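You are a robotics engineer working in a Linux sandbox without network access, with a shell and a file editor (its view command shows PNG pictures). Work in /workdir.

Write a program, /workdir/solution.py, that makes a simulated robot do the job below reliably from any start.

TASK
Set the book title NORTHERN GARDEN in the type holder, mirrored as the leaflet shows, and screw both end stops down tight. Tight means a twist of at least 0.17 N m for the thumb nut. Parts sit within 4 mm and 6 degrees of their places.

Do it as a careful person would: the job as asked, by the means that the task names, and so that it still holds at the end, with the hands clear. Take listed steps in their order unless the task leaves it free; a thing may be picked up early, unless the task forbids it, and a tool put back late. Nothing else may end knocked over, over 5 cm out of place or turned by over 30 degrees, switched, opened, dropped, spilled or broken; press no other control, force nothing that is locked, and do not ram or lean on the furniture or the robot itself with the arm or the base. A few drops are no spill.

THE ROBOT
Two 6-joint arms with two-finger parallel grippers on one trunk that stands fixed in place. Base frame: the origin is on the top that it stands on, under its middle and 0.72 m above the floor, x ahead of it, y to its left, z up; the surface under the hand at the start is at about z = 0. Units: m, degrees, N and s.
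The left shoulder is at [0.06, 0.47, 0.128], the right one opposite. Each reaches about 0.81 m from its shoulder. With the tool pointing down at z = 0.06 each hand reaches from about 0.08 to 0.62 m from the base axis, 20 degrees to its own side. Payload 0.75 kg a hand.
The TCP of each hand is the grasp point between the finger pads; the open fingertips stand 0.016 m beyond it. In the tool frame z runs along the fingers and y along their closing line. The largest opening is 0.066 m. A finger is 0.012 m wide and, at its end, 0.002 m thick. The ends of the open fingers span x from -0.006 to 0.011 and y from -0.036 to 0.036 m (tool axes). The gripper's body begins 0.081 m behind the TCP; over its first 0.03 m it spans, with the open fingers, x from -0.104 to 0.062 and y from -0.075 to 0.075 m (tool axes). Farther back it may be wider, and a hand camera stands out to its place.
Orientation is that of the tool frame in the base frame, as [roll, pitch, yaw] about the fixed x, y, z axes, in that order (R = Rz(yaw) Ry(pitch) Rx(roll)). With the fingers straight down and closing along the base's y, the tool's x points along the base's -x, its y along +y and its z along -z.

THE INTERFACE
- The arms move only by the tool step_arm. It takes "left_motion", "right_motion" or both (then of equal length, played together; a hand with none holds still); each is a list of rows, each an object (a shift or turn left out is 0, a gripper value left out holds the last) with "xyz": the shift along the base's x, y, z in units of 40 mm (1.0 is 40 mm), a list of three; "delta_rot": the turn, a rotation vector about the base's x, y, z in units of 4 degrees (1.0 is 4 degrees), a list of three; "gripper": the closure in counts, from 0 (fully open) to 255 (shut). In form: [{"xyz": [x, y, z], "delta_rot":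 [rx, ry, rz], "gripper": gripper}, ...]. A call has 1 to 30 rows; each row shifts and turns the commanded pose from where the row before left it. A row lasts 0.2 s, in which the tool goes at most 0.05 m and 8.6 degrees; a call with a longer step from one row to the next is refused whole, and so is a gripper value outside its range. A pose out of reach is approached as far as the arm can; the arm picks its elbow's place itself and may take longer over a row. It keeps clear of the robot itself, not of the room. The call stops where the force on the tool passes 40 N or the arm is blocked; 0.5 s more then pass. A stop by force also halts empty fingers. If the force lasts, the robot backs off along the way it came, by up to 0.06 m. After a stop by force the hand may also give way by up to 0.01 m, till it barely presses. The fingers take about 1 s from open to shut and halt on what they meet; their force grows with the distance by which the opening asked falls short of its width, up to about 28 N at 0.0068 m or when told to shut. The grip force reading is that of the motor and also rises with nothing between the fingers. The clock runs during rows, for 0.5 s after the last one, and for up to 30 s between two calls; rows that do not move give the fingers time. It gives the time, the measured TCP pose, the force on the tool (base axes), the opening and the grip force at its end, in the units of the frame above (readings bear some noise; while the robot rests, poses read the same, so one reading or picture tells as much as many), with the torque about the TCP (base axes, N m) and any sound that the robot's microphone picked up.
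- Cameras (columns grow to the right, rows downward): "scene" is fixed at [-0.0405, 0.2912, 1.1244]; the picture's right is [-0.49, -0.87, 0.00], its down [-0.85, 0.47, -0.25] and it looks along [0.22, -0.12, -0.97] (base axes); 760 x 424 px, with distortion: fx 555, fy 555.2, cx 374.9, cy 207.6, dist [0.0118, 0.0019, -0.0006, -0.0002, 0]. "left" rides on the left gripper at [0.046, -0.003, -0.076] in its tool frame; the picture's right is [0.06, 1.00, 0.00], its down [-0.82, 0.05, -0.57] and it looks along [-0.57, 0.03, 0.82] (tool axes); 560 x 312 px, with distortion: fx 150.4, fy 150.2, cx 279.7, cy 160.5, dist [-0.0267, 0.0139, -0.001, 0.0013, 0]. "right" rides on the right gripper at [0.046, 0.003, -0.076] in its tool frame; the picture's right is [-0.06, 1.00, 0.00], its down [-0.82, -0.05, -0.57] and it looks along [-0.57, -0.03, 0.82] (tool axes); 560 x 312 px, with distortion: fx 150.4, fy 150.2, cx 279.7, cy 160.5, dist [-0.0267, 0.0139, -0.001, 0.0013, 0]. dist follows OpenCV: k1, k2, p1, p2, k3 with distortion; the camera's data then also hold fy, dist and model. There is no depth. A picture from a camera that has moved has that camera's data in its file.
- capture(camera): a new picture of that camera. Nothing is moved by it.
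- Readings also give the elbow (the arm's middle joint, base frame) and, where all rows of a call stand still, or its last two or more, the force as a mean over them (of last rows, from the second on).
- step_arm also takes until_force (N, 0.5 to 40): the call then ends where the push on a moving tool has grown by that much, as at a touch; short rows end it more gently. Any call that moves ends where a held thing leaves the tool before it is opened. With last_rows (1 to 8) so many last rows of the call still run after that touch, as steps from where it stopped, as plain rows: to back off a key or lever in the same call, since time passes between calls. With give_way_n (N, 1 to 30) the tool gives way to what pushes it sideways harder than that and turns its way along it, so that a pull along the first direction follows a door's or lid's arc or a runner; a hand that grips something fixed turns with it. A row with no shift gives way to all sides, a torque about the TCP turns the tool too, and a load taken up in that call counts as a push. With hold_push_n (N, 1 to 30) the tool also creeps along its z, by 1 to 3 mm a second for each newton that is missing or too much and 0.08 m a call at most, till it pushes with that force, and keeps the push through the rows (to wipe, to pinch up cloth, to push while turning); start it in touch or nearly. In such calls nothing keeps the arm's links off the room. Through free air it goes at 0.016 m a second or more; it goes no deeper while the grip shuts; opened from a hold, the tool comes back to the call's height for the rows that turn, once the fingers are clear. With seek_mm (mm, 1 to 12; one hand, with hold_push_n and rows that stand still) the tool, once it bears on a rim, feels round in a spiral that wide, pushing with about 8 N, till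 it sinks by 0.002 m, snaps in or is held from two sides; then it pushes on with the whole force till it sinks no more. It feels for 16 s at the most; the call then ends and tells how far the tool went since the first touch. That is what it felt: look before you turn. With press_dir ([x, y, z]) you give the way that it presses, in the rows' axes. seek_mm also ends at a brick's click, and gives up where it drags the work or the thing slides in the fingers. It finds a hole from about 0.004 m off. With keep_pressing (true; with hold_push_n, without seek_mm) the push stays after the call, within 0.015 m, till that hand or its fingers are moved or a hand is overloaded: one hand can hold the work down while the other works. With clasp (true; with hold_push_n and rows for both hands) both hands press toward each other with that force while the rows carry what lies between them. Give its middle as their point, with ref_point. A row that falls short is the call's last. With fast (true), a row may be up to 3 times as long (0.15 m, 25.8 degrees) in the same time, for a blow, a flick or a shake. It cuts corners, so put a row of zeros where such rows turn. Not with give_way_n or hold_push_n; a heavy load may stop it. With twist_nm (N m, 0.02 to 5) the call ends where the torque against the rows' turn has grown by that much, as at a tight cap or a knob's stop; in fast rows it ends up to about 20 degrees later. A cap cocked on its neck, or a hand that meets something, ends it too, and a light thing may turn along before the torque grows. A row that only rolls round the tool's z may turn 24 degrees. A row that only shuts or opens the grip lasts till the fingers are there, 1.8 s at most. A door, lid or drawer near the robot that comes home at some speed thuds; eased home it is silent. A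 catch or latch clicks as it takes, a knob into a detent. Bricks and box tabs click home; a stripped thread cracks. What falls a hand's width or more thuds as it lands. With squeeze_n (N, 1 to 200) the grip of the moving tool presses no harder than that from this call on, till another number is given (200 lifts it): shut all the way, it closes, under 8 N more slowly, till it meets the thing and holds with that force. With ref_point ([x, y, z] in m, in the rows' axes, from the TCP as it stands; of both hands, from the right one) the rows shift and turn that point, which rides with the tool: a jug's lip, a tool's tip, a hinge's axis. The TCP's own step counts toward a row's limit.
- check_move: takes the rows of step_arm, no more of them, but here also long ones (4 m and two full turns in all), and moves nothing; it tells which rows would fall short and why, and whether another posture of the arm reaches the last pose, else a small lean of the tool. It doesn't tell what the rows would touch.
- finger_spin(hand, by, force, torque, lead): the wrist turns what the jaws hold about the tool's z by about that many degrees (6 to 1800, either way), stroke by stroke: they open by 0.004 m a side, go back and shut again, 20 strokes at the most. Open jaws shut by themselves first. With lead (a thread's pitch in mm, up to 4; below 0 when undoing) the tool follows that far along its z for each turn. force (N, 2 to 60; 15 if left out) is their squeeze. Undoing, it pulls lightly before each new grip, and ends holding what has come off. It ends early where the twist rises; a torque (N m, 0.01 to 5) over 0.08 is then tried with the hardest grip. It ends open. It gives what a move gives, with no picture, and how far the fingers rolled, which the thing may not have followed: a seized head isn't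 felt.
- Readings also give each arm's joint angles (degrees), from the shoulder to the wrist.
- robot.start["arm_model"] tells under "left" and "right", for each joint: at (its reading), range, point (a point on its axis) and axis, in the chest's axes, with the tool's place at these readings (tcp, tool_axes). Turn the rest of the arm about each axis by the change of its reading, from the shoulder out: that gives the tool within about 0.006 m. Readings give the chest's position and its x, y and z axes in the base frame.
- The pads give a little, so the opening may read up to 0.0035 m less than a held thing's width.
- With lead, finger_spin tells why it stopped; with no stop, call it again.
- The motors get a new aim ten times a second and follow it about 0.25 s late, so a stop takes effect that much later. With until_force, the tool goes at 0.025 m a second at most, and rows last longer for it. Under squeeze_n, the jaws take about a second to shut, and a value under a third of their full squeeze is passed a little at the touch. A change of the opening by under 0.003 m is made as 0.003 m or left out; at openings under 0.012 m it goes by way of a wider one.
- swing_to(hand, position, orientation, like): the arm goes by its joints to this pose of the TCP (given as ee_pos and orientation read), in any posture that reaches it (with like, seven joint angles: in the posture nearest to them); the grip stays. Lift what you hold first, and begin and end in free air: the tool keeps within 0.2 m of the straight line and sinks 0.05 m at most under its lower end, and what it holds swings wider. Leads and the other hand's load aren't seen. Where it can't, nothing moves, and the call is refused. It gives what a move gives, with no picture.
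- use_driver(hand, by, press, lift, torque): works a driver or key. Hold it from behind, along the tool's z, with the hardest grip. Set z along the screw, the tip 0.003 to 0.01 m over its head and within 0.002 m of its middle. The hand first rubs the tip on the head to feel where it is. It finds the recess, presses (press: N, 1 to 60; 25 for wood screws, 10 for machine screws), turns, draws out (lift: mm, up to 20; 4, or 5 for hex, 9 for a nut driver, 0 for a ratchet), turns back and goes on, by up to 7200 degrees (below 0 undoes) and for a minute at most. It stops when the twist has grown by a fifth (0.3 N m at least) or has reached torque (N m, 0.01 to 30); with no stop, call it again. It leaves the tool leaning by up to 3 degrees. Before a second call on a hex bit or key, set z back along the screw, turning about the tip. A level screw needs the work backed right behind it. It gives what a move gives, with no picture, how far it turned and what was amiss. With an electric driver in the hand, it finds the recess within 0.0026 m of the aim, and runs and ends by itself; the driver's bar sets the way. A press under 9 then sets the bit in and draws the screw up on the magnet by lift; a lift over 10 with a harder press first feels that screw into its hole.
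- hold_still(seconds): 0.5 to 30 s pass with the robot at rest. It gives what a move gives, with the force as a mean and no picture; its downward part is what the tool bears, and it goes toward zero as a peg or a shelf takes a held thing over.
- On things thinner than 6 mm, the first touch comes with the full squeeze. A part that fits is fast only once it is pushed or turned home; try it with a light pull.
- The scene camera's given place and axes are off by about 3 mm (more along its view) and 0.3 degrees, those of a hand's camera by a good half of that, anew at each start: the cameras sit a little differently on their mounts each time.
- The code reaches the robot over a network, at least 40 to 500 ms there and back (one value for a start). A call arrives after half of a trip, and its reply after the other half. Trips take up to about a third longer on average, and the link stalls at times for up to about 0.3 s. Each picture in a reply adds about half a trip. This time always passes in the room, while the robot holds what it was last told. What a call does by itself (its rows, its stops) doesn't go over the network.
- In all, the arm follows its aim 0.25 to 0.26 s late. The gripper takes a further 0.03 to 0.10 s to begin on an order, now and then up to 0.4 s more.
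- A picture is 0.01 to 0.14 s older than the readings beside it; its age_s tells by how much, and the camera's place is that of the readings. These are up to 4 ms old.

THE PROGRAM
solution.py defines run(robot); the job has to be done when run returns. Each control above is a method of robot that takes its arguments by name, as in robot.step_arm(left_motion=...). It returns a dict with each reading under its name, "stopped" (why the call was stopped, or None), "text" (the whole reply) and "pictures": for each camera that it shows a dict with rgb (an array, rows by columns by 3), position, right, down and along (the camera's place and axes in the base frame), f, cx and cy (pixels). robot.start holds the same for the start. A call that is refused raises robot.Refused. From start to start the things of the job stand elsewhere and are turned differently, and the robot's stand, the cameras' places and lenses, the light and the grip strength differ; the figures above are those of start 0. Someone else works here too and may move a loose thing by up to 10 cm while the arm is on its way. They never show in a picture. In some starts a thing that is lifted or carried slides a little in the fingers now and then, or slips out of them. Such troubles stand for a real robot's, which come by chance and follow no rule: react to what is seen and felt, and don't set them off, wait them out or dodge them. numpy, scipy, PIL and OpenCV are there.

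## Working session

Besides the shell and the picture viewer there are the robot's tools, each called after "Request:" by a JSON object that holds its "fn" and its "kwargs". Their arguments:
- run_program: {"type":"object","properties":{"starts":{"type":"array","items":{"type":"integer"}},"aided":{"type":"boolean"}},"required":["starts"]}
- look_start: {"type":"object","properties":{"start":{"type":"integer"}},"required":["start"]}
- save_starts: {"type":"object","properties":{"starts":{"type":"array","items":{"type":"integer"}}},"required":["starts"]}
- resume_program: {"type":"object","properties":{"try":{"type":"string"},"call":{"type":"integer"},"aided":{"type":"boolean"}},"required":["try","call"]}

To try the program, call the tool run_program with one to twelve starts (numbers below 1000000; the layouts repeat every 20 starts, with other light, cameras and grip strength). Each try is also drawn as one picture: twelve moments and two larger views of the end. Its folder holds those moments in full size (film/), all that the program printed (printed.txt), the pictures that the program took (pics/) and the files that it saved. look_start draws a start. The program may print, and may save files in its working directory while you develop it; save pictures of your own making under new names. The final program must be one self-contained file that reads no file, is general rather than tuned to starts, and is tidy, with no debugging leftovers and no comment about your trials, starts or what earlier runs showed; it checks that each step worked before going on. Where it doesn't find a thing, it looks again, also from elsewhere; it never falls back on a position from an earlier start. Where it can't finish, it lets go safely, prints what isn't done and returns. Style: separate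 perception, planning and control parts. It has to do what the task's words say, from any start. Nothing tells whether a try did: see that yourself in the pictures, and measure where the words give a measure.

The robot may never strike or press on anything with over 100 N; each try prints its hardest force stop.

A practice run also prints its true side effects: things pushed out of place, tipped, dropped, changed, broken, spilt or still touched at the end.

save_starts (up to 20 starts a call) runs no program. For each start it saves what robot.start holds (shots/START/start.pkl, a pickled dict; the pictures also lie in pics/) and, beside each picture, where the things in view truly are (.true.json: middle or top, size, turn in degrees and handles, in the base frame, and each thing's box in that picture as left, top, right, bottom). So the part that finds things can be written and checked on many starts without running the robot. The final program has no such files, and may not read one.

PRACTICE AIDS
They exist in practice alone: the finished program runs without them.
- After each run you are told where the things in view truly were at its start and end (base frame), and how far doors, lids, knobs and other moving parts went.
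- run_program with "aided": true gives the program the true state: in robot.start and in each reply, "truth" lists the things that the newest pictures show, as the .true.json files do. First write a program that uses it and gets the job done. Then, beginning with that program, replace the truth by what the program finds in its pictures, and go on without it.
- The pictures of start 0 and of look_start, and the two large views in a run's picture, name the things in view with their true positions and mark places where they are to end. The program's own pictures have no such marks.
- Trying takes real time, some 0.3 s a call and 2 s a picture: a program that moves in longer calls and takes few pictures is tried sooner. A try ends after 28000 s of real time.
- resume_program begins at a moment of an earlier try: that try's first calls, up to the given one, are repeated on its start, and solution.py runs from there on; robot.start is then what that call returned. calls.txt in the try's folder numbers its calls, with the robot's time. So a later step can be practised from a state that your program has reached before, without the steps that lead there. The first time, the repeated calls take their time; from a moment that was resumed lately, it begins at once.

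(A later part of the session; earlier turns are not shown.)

```bash
cd /workdir; cut -c1-220 runs/021_start24/trace.txt
```

```text
[45] checkpoint
[45] --- search 'N' [ 254.6 -295.5   84.7]
[53]   candidate [ 253.8 -292.    17.6] 0.68 0.63
[61]   fitted [ 253.9 -292.    16.4] [-0. -1. -0.] 0.68 0.57
[61]    faces 0.61N[-0.  0. -1.] 0.60N[-0.  0. -1.] 0.57N[ 0.2 -1.  -0. ] 0.49N[-1.  -0.2  0. ] 0.42N[-0.2  1.   0. ]
[61] --- N left [242.3 354.9]
[65]   see 0.89
[67]   grasp [-0.3 -1.1  1.   0.3  0.3  0. ] [ 1.9 -1.7 -3.9]
[68]   width 20.20 21.00
[70]   look ho0.78 N0.66 [ 1.8  1.4  3.2 -0.7  3.5 -0.3]
[74]   look ho0.80 N0.69 [ 1.7  1.6  3.7 -0.9  3.8 -0.5]
[81]   aimed [-2.7  3.5 15.   0.4  8.1  0.1] [ 1.4 -2.2 -1.2]
[82]   pushed [ 1.   3.8  1.1 -0.   0.1  0.1] [ 1.9 -4.1 -2.7]
[83]   look ho0.77 N0.76 [ 1.6  1.5  3.8 -0.6  4.4 -0.8]
[84]   pushed [ 0.6 -0.5  0.5 -0.2 -0.2  0.3] [ 1.  -1.1  5.6]
[87]   left [ 0.5 -0.7  0.  -0.   0.  -0.3] [ 0.4 -0.1 -3.5]
[87]   quality 0.90 [225.2  19.6] 0.87
[87] checkpoint
[87] --- O right [ 183.6 -216.2]
[90]   see 0.94
[94]   grasp [-0.6 -0.8 -0.3 -0.2  0.2 -0.1] [-0.1 -1.2 -1.4]
[95]   width 20.40 21.00
[97]   look ho0.73 O0.94 [ 0.1  1.  -0.8 -0.1 -0.6 -0.6]
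[101]   look ho0.70 O0.94 [ 0.   1.1 -0.8 -0.1 -0.7 -0.7]
[102]   aimed [-2.6  3.6 12.4  0.6  7.8  0.2] [0.5 1.7 0.4]
[103]   pushed [ 0.5  3.4  0.3  0.2 -0.1 -0.3] [ 2.3  4.4 -2.2]
[104]   look ho0.78 O0.93 [ 0.   1.  -0.6 -0.2 -0.7 -0.9]
[105]   pushed [ 0.8  0.1  0.7  0.5 -0.1 -0.2] [1.1 2.3 8.5]
[108]   left [-0.2  0.9  0.   0.   0.  -0.4] [-0.5 -1.6 -3.8]
[108]   quality 0.98 [225.9  18.5] 0.94
[108] checkpoint
```

```bash
cd /workdir; wc -l src/*; cat mk.py; cat wrap.py; cat m4.py
```

```text
   148 src/a_geom.py
    34 src/b_glyphs.py
   212 src/c_shapes.py
   490 src/d_view.py
   330 src/e_world.py
   142 src/f_plan.py
   162 src/g_arm.py
   492 src/h_job.py
  2010 total
# mk.py [stop=N] [resume=RUN:CALL] [main=file]
import sys,pickle,base64
from dv import source
o=dict(a.split('=') for a in sys.argv[1:]); res=None
if 'resume' in o:
    run,n=o['resume'].split(':'); ck=dict(pickle.load(open(f'/workdir/runs/{run}/log.pkl','rb'))['ck']); res=(int(n),base64.b64encode(ck[int(n)]).decode())
s=source()+f"\n_STOP={o.get('stop')}\n_RESUME={res!r}\n"+open('/workdir/wrap.py').read()+(open(o['main']).read() if 'main' in o else '')
compile(s,'s','exec'); open('/workdir/solution.py','w').write(s)

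# ---- development wrapper
import pickle as _pk, base64 as _b64, zlib as _zl, time as _tm, traceback as _tb
np.set_printoptions(precision=1, suppress=True, linewidth=200)
_LOG = []; _N = [0]; _CK = []; _TR = []
def trace(*a):
    s = ' '.join(f'{x:.2f}' if isinstance(x, float) else str(x) for x in a if x is not None)
    _TR.append(f'[{_N[0]}] ' + s)
class _P(_pk.Pickler):
    def persistent_id(s, o):
        if isinstance(o, Shape): return ('shape', o.name, float(o.points[0, 1]))
        if isinstance(o, (GlyphReader, View, _Rec, Sighting)): return (type(o).__name__,)
    def reducer_override(s, o): return NotImplemented
def _dump(o):
    import io; f = io.BytesIO(); _walk = _flat(o); _pk.dump(_walk, f); return _zl.compress(f.getvalue(), 1)
def _flat(o, memo=None):
    memo = {} if memo is None else memo
    if isinstance(o, Shape): return ('#shape', o.name, float(o.points[0, 1]))
    if isinstance(o, (GlyphReader, View, _Rec, Sighting)): return ('#' + type(o).__name__,)
    if type(o).__name__ in ('Job', 'Arm', 'World', 'Hand', 'Thing', 'Chain'):
        if id(o) in memo: return ('#ref', memo[id(o)])
        k = memo[id(o)] = len(memo); return ('#obj', k, type(o).__name__, {a: _flat(v, memo) for a, v in vars(o).items() if a != 'reply'})
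    if isinstance(o, dict): return ('#dict', [(_flat(k, memo), _flat(v, memo)) for k, v in o.items()])
    if isinstance(o, (list, tuple, set)): return ('#' + type(o).__name__, [_flat(v, memo) for v in o])
    return o
_RD = []
def _unflat(o, robot, memo):
    if not isinstance(o, tuple): return o
    u = lambda v: _unflat(v, robot, memo)
    if o[0] == '#shape': return finger_shape(int(np.sign(o[2]))) if o[1] == 'finger' else FALLEN[o[1][7:]] if o[1].startswith('fallen') else SHAPES[o[1]]
    if o[0] == '#GlyphReader':
        if not _RD: _RD.append(GlyphReader())
        return _RD[0]
    if o[0] == '#_Rec': return robot
    if o[0] == '#ref': return memo[o[1]]
    if o[0] == '#obj':
        x = memo[o[1]] = object.__new__(globals()[o[2]])
        if o[2] == 'World': x.lost = []
        if o[2] == 'Job': x.hopeless = set()
        for a, v in o[3].items(): setattr(x, a, u(v))
        return x
    if o[0] == '#dict': return {u(k): u(v) for k, v in o[1]}
    if o[0] in ('#list', '#tuple', '#set'): return {'#list': list, '#tuple': tuple, '#set': set}[o[0]](u(v) for v in o[1])
def _load(b, robot=None): return _unflat(_pk.loads(_zl.decompress(b)), robot, {})
def checkpoint(job):
    _CK.append((_N[0], _dump(job))); trace('checkpoint', _LOG[-1]['r'].get('time') if _LOG else 0)
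    if _STOP is not None and len(_CK) > _STOP: raise SystemExit
class _Rec:
    def __init__(s, robot): s._r = robot; s.start = robot.start; s.Refused = robot.Refused
    def __getattr__(s, name):
        f = getattr(s._r, name)
        def call(**kw):
            r = f(**kw); _N[0] += 1; q = dict(r)
            q['pictures'] = {c: {k: v for k, v in p.items() if k != 'rgb'} for c, p in r.get('pictures', {}).items()}
            _LOG.append(dict(n=_N[0], name=name, kw=kw, r=q)); return r
        return call
_observe = World.observe
def _obs(s, hand, picture, *a, **k):
    if _LOG: _LOG[-1]['world'] = _dump(s); _LOG[-1]['args'] = (a, k)
    return _observe(s, hand, picture, *a, **k)
World.observe = _obs
_run = run
def run(robot):
    rec = _Rec(robot)
    try:
        if _RESUME:
            _N[0] = _RESUME[0]; job = _load(_b64.b64decode(_RESUME[1]), rec)
        else: job = Job(rec)
        (_main(job, rec) if '_main' in globals() else job.run())
    except SystemExit: pass
    except Exception: trace(_tb.format_exc()); print(_tb.format_exc()[-600:])
    finally:
        _pk.dump(dict(log=_LOG, ck=_CK, start={k: v for k, v in robot.start.items() if k != 'pictures'}), open('log.pkl', 'wb')); open('trace.txt', 'w').write('\n'.join(_TR) + '\n')

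def _main(job, robot):
    job.recover(); job.run()
```

```bash
cd /workdir; cat src/a_geom.py src/c_shapes.py
```

```text
"""Sets the title NORTHERN GARDEN in the type holder and screws both end stops down.

Lengths are in mm and poses are 4 x 4 matrices. The file has four parts: geometry,
perception, planning and control.
"""
import itertools

import cv2
import numpy as np
from scipy.spatial.transform import Rotation

# ============================================================================ geometry

DEG = np.pi / 180
SIDES = ("left", "right")


def frame(x=0.0, y=0.0, z=0.0, yaw=0.0):
    """A pose that stands upright at a place, turned by yaw (radians)."""
    c, s = np.cos(yaw), np.sin(yaw)
    return np.array([[c, -s, 0, x], [s, c, 0, y], [0, 0, 1, z], [0, 0, 0, 1.0]])


def step(six):
    """The pose given by a shift and a rotation vector."""
    pose = np.eye(4)
    pose[:3, :3] = cv2.Rodrigues(np.array(six[3:], float))[0]
    pose[:3, 3] = six[:3]
    return pose


def inverse(pose):
    back = np.eye(4)
    back[:3, :3] = pose[:3, :3].T
    back[:3, 3] = -pose[:3, :3].T @ pose[:3, 3]
    return back


def apply(pose, points):
    return np.asarray(points, float) @ pose[:3, :3].T + pose[:3, 3]


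def difference(goal, pose):
    """Shift and rotation vector, in base axes, that lead from pose to goal."""
    turn = Rotation.from_matrix(goal[:3, :3] @ pose[:3, :3].T).as_rotvec()
    return np.r_[goal[:3, 3] - pose[:3, 3], turn]


def moved(pose, six):
    """The pose after a shift and a turn about its own origin, both in base axes."""
    result = step(six)
    result[:3, :3] = result[:3, :3] @ pose[:3, :3]
    result[:3, 3] += pose[:3, 3]
    return result


def raised(pose, height):
    return frame(z=height) @ pose


def tipped(about_x, about_y):
    """A turn about a level axis, in degrees."""
    return step([0, 0, 0, about_x * DEG, about_y * DEG, 0])


def heading(pose):
    return np.arctan2(pose[1, 0], pose[0, 0])


def wrap(angle, period=2 * np.pi):
    return (angle + period / 2) % period - period / 2


def skew(v):
    return np.array([[0, -v[2], v[1]], [v[2], 0, -v[0]], [-v[1], v[0], 0]])


def adjoint(pose):
    """Maps a small motion in the pose's own axes to the same motion about the base origin."""
    result = np.zeros((6, 6))
    result[:3, :3] = result[3:, 3:] = pose[:3, :3]
    result[:3, 3:] = skew(pose[:3, 3]) @ pose[:3, :3]
    return result


DOWN = np.diag([-1.0, 1.0, -1.0, 1.0])


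def pointing_down(x, y, z, yaw=0.0):
    return frame(x, y, z, yaw) @ DOWN


def read_pose(reply, side):
    pose = np.eye(4)
    pose[:3, :3] = Rotation.from_euler("xyz", reply[side + "_orientation"], degrees=True).as_matrix()
    pose[:3, 3] = 1000 * np.array(reply[side + "_ee_pos"])
    return pose


class Chain:
    """The kinematics of one arm as its motors read them."""

    USED = [0, 1, 3, 4, 5, 6]

    def __init__(self, start, side):
        model = start["arm_model"][side]
        chest = np.array(start["chest position"])
        self.rest = np.radians(model["at"])[self.USED]
        self.range = np.radians(model["range"])[self.USED]
        axes = np.array(model["axis"])[self.USED]
        self.axes = axes / np.linalg.norm(axes, axis=1)[:, None]
        self.points = 1000 * (np.array(model["point"])[self.USED] + chest)
        self.tool = np.eye(4)
        self.tool[:3, :3] = Rotation.from_matrix(np.array(model["tool_axes"]).T).as_matrix()
        self.tool[:3, 3] = 1000 * (model["tcp"] + chest)
        self.shoulder = self.points[1]

    def forward(self, joints):
        """The tool's pose, and its motion about the base origin for each joint."""
        pose, motions = np.eye(4), np.empty((6, 6))
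        for j in range(6):
            axis, point = pose[:3, :3] @ self.axes[j], apply(pose, self.points[j])
            motions[:3, j], motions[3:, j] = skew(point) @ axis, axis
            turn = step(np.r_[0, 0, 0, axis * (joints[j] - self.rest[j])])
            turn[:3, 3] = point - turn[:3, :3] @ point
            pose = turn @ pose
        return pose @ self.tool, motions

    def guess(self, goal):
        """The resting posture, swung toward the goal and turned like it."""
        swing = np.subtract(*(np.arctan2(*(pose[:3, 3] - self.points[0])[1::-1]) for pose in (goal, self.tool)))
        joints = self.rest.copy()
        joints[0] += wrap(swing) * np.sign(self.axes[0, 2])
        joints[5] = wrap(joints[5] + (heading(goal) - heading(self.tool) - swing) * np.sign(self.axes[5, 2]))
        return joints

    def solve(self, goal, joints, forward=None):
        """Joint angles near the given ones that reach the goal, or None."""
        joints = np.array(joints, float)
        for _ in range(40):
            pose, motions = (forward or self.forward)(joints)
            error = difference(goal, pose)
            if np.abs(error * [1, 1, 1, 200, 200, 200]).max() < 0.005:
                return joints
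            change = np.linalg.solve(adjoint(frame(*-pose[:3, 3])) @ motions, error)
            joints += change * min(1.0, 0.4 / np.abs(change).max())
            joints[2] = max(joints[2], 0.5 * DEG)
        return None

TRAY = 8.0            # height of the surface that the parts stand on
SORT_LENGTH = 21.0    # a sort's size across its row
LETTER_HEIGHT, SHOULDER, SPACER_HEIGHT = 23.0, 20.5, 20.0
SPACER, SPACER_WIDTH = " ", 16.3

# The holder, from the middle of its foot; its rows run along y.
BASE_TOP, ROW_FLOOR, ROW_RIM = 8.6, 23.2, 31.9
ROW_OFFSET, ROW_WIDTH, ROW_END = 20.4, 22.3, 68.85
STUD_OFFSET, STUD_TOP = 113.0, 29.5
BASE_X, BASE_Y, BLOCK_X, BLOCK_Y = 48.6, 134.5, 43.0, 77.1
DOT_X, DOT_Y, DOT_PITCH, DOT_RADIUS = -43.3, 101.3, 13.1, 4.05

# An end stop, from the foot of its hole; its nose points along -y.
STOP_WIDTH, STOP_PLATE, STOP_HEIGHT = 20.4, 9.0, 31.2
STOP_TAIL, STOP_BACK, STOP_FRONT, STOP_NOSE, NOSE_FOOT = 12.0, 27.2, 35.0, 43.9, 15.3
STOP_HOLE = 3.4
NUT_RADIUS, NUT_HEIGHT, NUT_HOLE = 12.45, 12.1, 2.85
THREAD_TOP, PITCH = 24.6, 1.0
FINGER_TIP, PAD_MIDDLE = 16.0, 3.4


class Shape:
    """Edges by which a thing is found in pictures, and boxes that hide what lies behind it.

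    A polarity of 1 says that the left side of an edge, seen from above, is the brighter.
    The `telling` points decide whether the thing is there; the others only help to place it.
    A part also has `handles` (middle, closing axis, width) and `rests`: the axes that can point
    up when it lies still, each with the number of quarter turns that it is from standing.
    """

    lean = 24.0    # degrees from which a part that is let go still falls back on its foot

    def __init__(self, name, height, spacing, weight=25.0):
        self.name, self.height, self.spacing, self.weight = name, height, spacing, weight
        self.points, self.tangents = np.zeros((0, 3)), np.zeros((0, 3))
        self.polarity, self.boxes = np.zeros(0, int), np.zeros((0, 2, 3))
        self.telling, self.helping, self.upright = np.zeros(0, bool), False, self

    def path(self, corners, polarity=0):
        corners = np.array(corners, float)
        legs = np.diff(corners, axis=0)
        ends = np.r_[0, np.cumsum(np.linalg.norm(legs, axis=1))]
        count = max(2, int(round(ends[-1] / self.spacing)))
        along = (np.arange(count) + 0.5) * ends[-1] / count
        leg = np.searchsorted(ends, along) - 1
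        direction = legs[leg] / np.diff(ends)[leg, None]
        self.points = np.r_[self.points, corners[leg] + direction * (along - ends[leg])[:, None]]
        self.tangents = np.r_[self.tangents, direction * ends[-1] / count]
        self.polarity = np.r_[self.polarity, np.full(count, polarity)]
        self.telling = np.r_[self.telling, np.full(count, not self.helping)]

    def loop(self, corners, z, polarity=0):
        self.path([(x, y, z) for x, y in list(corners) + [corners[0]]], polarity)

    def circle(self, x, y, z, radius, polarity=0):
        turns = np.arange(48) * np.pi / 24
        self.loop(np.c_[x + radius * np.cos(turns), y + radius * np.sin(turns)], z, polarity)

    def box(self, one, other, edges=""):
        """A box with its top ("t"), bottom ("b") and vertical ("v") edges as asked."""
        low, high = np.minimum(one, other).astype(float), np.maximum(one, other).astype(float)
        self.boxes = np.r_[self.boxes, [[low, high]]]
        corners = [(low[0], low[1]), (high[0], low[1]), (high[0], high[1]), (low[0], high[1])]
        for a, b in zip(corners, corners[1:] + corners[:1]):
            for letter, start, end in (("t", (*a, high[2]), (*b, high[2])), ("b", (*a, low[2]), (*b, low[2])),
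                                       ("v", (*a, low[2]), (*a, high[2]))):
                if letter in edges:
                    self.path([start, end])

    @property
    def corners(self):
        return np.array([c for box in self.boxes for c in itertools.product(*box.T)])

    @property
    def middle(self):
        return self.boxes.mean(axis=(0, 1))


X, Y, Z = np.eye(3)


def sort_shape(name, width, height, spacing):
    shape = Shape(name, height, spacing)
    shape.width, shape.grip = width, SORT_LENGTH
    shape.handles = [(Z * height / 2, axis, size) for axis, size in ((X, SORT_LENGTH), (Y, width), (Z, height))]
    shape.rests = [(0, Z), (1, X), (1, -X), (1, Y), (1, -Y), (0 if name == SPACER else 2, -Z)]
    return shape


def letter_shape(name):
    width, outline = GLYPHS[name]
    shape = sort_shape(name, width, LETTER_HEIGHT, 1.1)
    shape.loops = [np.array(part.split(), float).reshape(-1, 2) / 10 for part in outline.split("|")]
    for loop in shape.loops:
        shape.loop(loop, LETTER_HEIGHT, polarity=1)
    shape.telling = (width / 2 - np.abs(shape.points[:, 1]) > 2.4) | (np.abs(shape.tangents[:, 1]) > 0.8)
    shape.helping, shape.spacing = True, 2.5
    shape.box((-SORT_LENGTH / 2, -width / 2, 0), (SORT_LENGTH / 2, width / 2, LETTER_HEIGHT - 1), "bv")
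    return shape


def spacer_shape():
    shape = sort_shape(SPACER, SPACER_WIDTH, SPACER_HEIGHT, 1.5)
    shape.box((-SORT_LENGTH / 2, -SPACER_WIDTH / 2, 0), (SORT_LENGTH / 2, SPACER_WIDTH / 2, SPACER_HEIGHT), "t")
    shape.helping, shape.spacing = True, 2.5
    shape.box(*shape.boxes[0], "bv")
    shape.face = [(x, y, SPACER_HEIGHT) for x in (-7, 0, 7) for y in (-5, 0, 5)]
    return shape


def nut_shape():
    shape = Shape("nut", NUT_HEIGHT, 1.3)
    shape.grip = 2 * NUT_RADIUS - 0.4
    shape.circle(0, 0, NUT_HEIGHT, NUT_RADIUS, polarity=1)
    shape.circle(0, 0, NUT_HEIGHT, NUT_HOLE, polarity=-1)
    for x, y in ((11.5, 4.8), (8.8, 8.8), (4.8, 11.5)):
        shape.box((-x, -y, 0), (x, y, NUT_HEIGHT - 0.5))
    shape.face = [(8 * np.cos(t), 8 * np.sin(t), NUT_HEIGHT) for t in np.arange(9) * 0.7]
    shape.handles = [(Z * NUT_HEIGHT / 2, frame(yaw=turn * DEG)[:3, 0], shape.grip) for turn in range(0, 180, 15)]
    shape.rests, shape.lean = [(0, Z), (0, -Z)], 50.0
    return shape


def stop_shape():
    shape = Shape("stop", STOP_HEIGHT, 1.8, weight=40.0)
    shape.grip, half = STOP_WIDTH, STOP_WIDTH / 2
    profile = [(STOP_TAIL, 0), (STOP_TAIL, STOP_PLATE), (-STOP_BACK, STOP_PLATE), (-STOP_BACK, STOP_HEIGHT),
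               (-STOP_NOSE, STOP_HEIGHT), (-STOP_NOSE, NOSE_FOOT), (-STOP_FRONT, NOSE_FOOT), (-STOP_FRONT, 0)]
    for x in (-half, half):
        shape.path([(x, y, z) for y, z in profile + profile[:1]])
    for y, z in profile:
        shape.path([(-half, y, z), (half, y, z)])
    shape.circle(0, 0, STOP_PLATE, STOP_HOLE, polarity=-1)
    shape.box((-half, STOP_TAIL, 0), (half, -STOP_FRONT, STOP_PLATE))
    shape.box((-half, -STOP_BACK, 0), (half, -STOP_FRONT, STOP_HEIGHT))
    shape.box((-half, -STOP_BACK, NOSE_FOOT), (half, -STOP_NOSE, STOP_HEIGHT))
    shape.face = ([(x, y, STOP_HEIGHT) for x in (-6, 6) for y in (-31, -40)]
                  + [(x, y, STOP_PLATE) for x in (-7, 7) for y in (7, -8, -18)])
    plate, _, head = shape.boxes.mean(axis=1)
    shape.handles = [(plate, X, STOP_WIDTH), (head, X, STOP_WIDTH), (head, Y, STOP_NOSE - STOP_BACK),
                     (plate, Y, STOP_TAIL + STOP_FRONT), (plate, Z, STOP_PLATE)]
    shape.rests = [(0, Z), (1, X), (1, -X), (2, tipped(150, 0)[:3, 2])]
    return shape


def fallen_shape(upright):
    """A part as it is known when it may lie any way up: by the edges of its body."""
    shape = Shape("fallen " + upright.name, upright.height, 2.5)
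    shape.upright, shape.boxes = upright, upright.boxes
    if upright.name == "stop":
        shape.points, shape.tangents, shape.telling = upright.points, upright.tangents, upright.telling
        shape.polarity = 0 * upright.polarity
    elif upright.name == "nut":
        for z, radius in itertools.product((0, NUT_HEIGHT), (NUT_RADIUS, NUT_HOLE)):
            shape.circle(0, 0, z, radius)
    else:
        shape.boxes = np.zeros((0, 2, 3))
        shape.box(upright.boxes[0, 0], np.minimum(upright.boxes[0, 1], SHOULDER), "tbv")
    shape.body = np.array([p for low, high in shape.boxes for p in itertools.product(*np.linspace(low + 1.5, high - 1.5, 3).T)])
    return shape


def holder_shape():
    shape = Shape("holder", ROW_RIM, 3.0, weight=120.0)
    inner, outer = ROW_OFFSET - ROW_WIDTH / 2, ROW_OFFSET + ROW_WIDTH / 2
    shape.box((-BASE_X, -BASE_Y, 0), (BASE_X, BASE_Y, BASE_TOP), "t")
    shape.box((-BLOCK_X, -BLOCK_Y, BASE_TOP), (BLOCK_X, BLOCK_Y, ROW_FLOOR), "bv")
    shape.box((-inner, -BLOCK_Y, ROW_FLOOR), (inner, BLOCK_Y, ROW_RIM))
    rim = []
    for s in (1, -1):
        shape.box((s * outer, -BLOCK_Y, ROW_FLOOR), (s * BLOCK_X, BLOCK_Y, ROW_RIM))
        shape.box((s * inner, -s * ROW_END, ROW_FLOOR), (s * outer, -s * BLOCK_Y, ROW_RIM))
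        row = [(s * outer, s * BLOCK_Y), (s * outer, -s * ROW_END), (s * inner, -s * ROW_END), (s * inner, s * BLOCK_Y)]
        rim += [(s * BLOCK_X, -s * BLOCK_Y), (s * BLOCK_X, s * BLOCK_Y)] + row
        shape.loop(row, ROW_FLOOR)
    shape.loop(rim, ROW_RIM)
    shape.spacing = 1.5
    for s in (1, -1):
        shape.circle(DOT_X, DOT_Y + s * DOT_PITCH / 2, BASE_TOP, DOT_RADIUS)
    return shape


def finger_shape(sign):
    """The outline of a fingertip in the tool frame, with the jaws shut."""
    shape = Shape("finger", 0.0, 1.3)
    outline = [(11.4, 9.3, -1.0), (8.4, 0.6, FINGER_TIP), (8.4, 0.1, FINGER_TIP), (-1.5, 0.1, FINGER_TIP), (-13.8, 3.45, -18.0)]
    shape.path(np.array(outline) * [1, sign, 1], polarity=-sign)
    shape.hull = np.array(outline + [(20, 31, -44), (29, 30, -48), (-30, 7, -55), (-30, 30, -55), (25, 7, -65),
                                     (25, 30, -65)]) * [1, sign, 1]
    return shape


def finger_bulk(opening):
    """Points on the lower part of both fingers, in the tool frame."""
    sections = ((-1.5, 8.4, 0, FINGER_TIP), (-1.5, 8.4, 2, FINGER_TIP), (-5, 10, 5.5, 7), (-8, 11.5, 9.5, -1), (-14, 15, 18, -18))
    return np.array([(x, sign * (opening / 2 + y), z) for first, last, y, z in sections
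                     for x in np.linspace(first, last, 3) for sign in (1, -1)])


def hand_bulk(opening):
    """Points on the rest of the hand, in the tool frame: the upper fingers, the camera and the body."""
    fingers = [(x, sign * (opening / 2 + y), z) for x, z in ((-20, -35), (20, -40), (-30, -55), (29, -50))
               for y in (5, 30) for sign in (1, -1)]
    camera = [(x, y, -72) for x in (46, 64) for y in (-22, 0, 22)]
    body = [(x, y, -81) for x in np.linspace(-104, 62, 9) for y in np.linspace(-75, 75, 9)]
    return np.array(fingers + camera + body)


LETTERS = {name: letter_shape(name) for name in GLYPHS}
SHAPES = {shape.name: shape for shape in [*LETTERS.values(), spacer_shape(), nut_shape(), stop_shape(), holder_shape()]}
FALLEN = {name: fallen_shape(shape) for name, shape in SHAPES.items() if name != "holder"}
```

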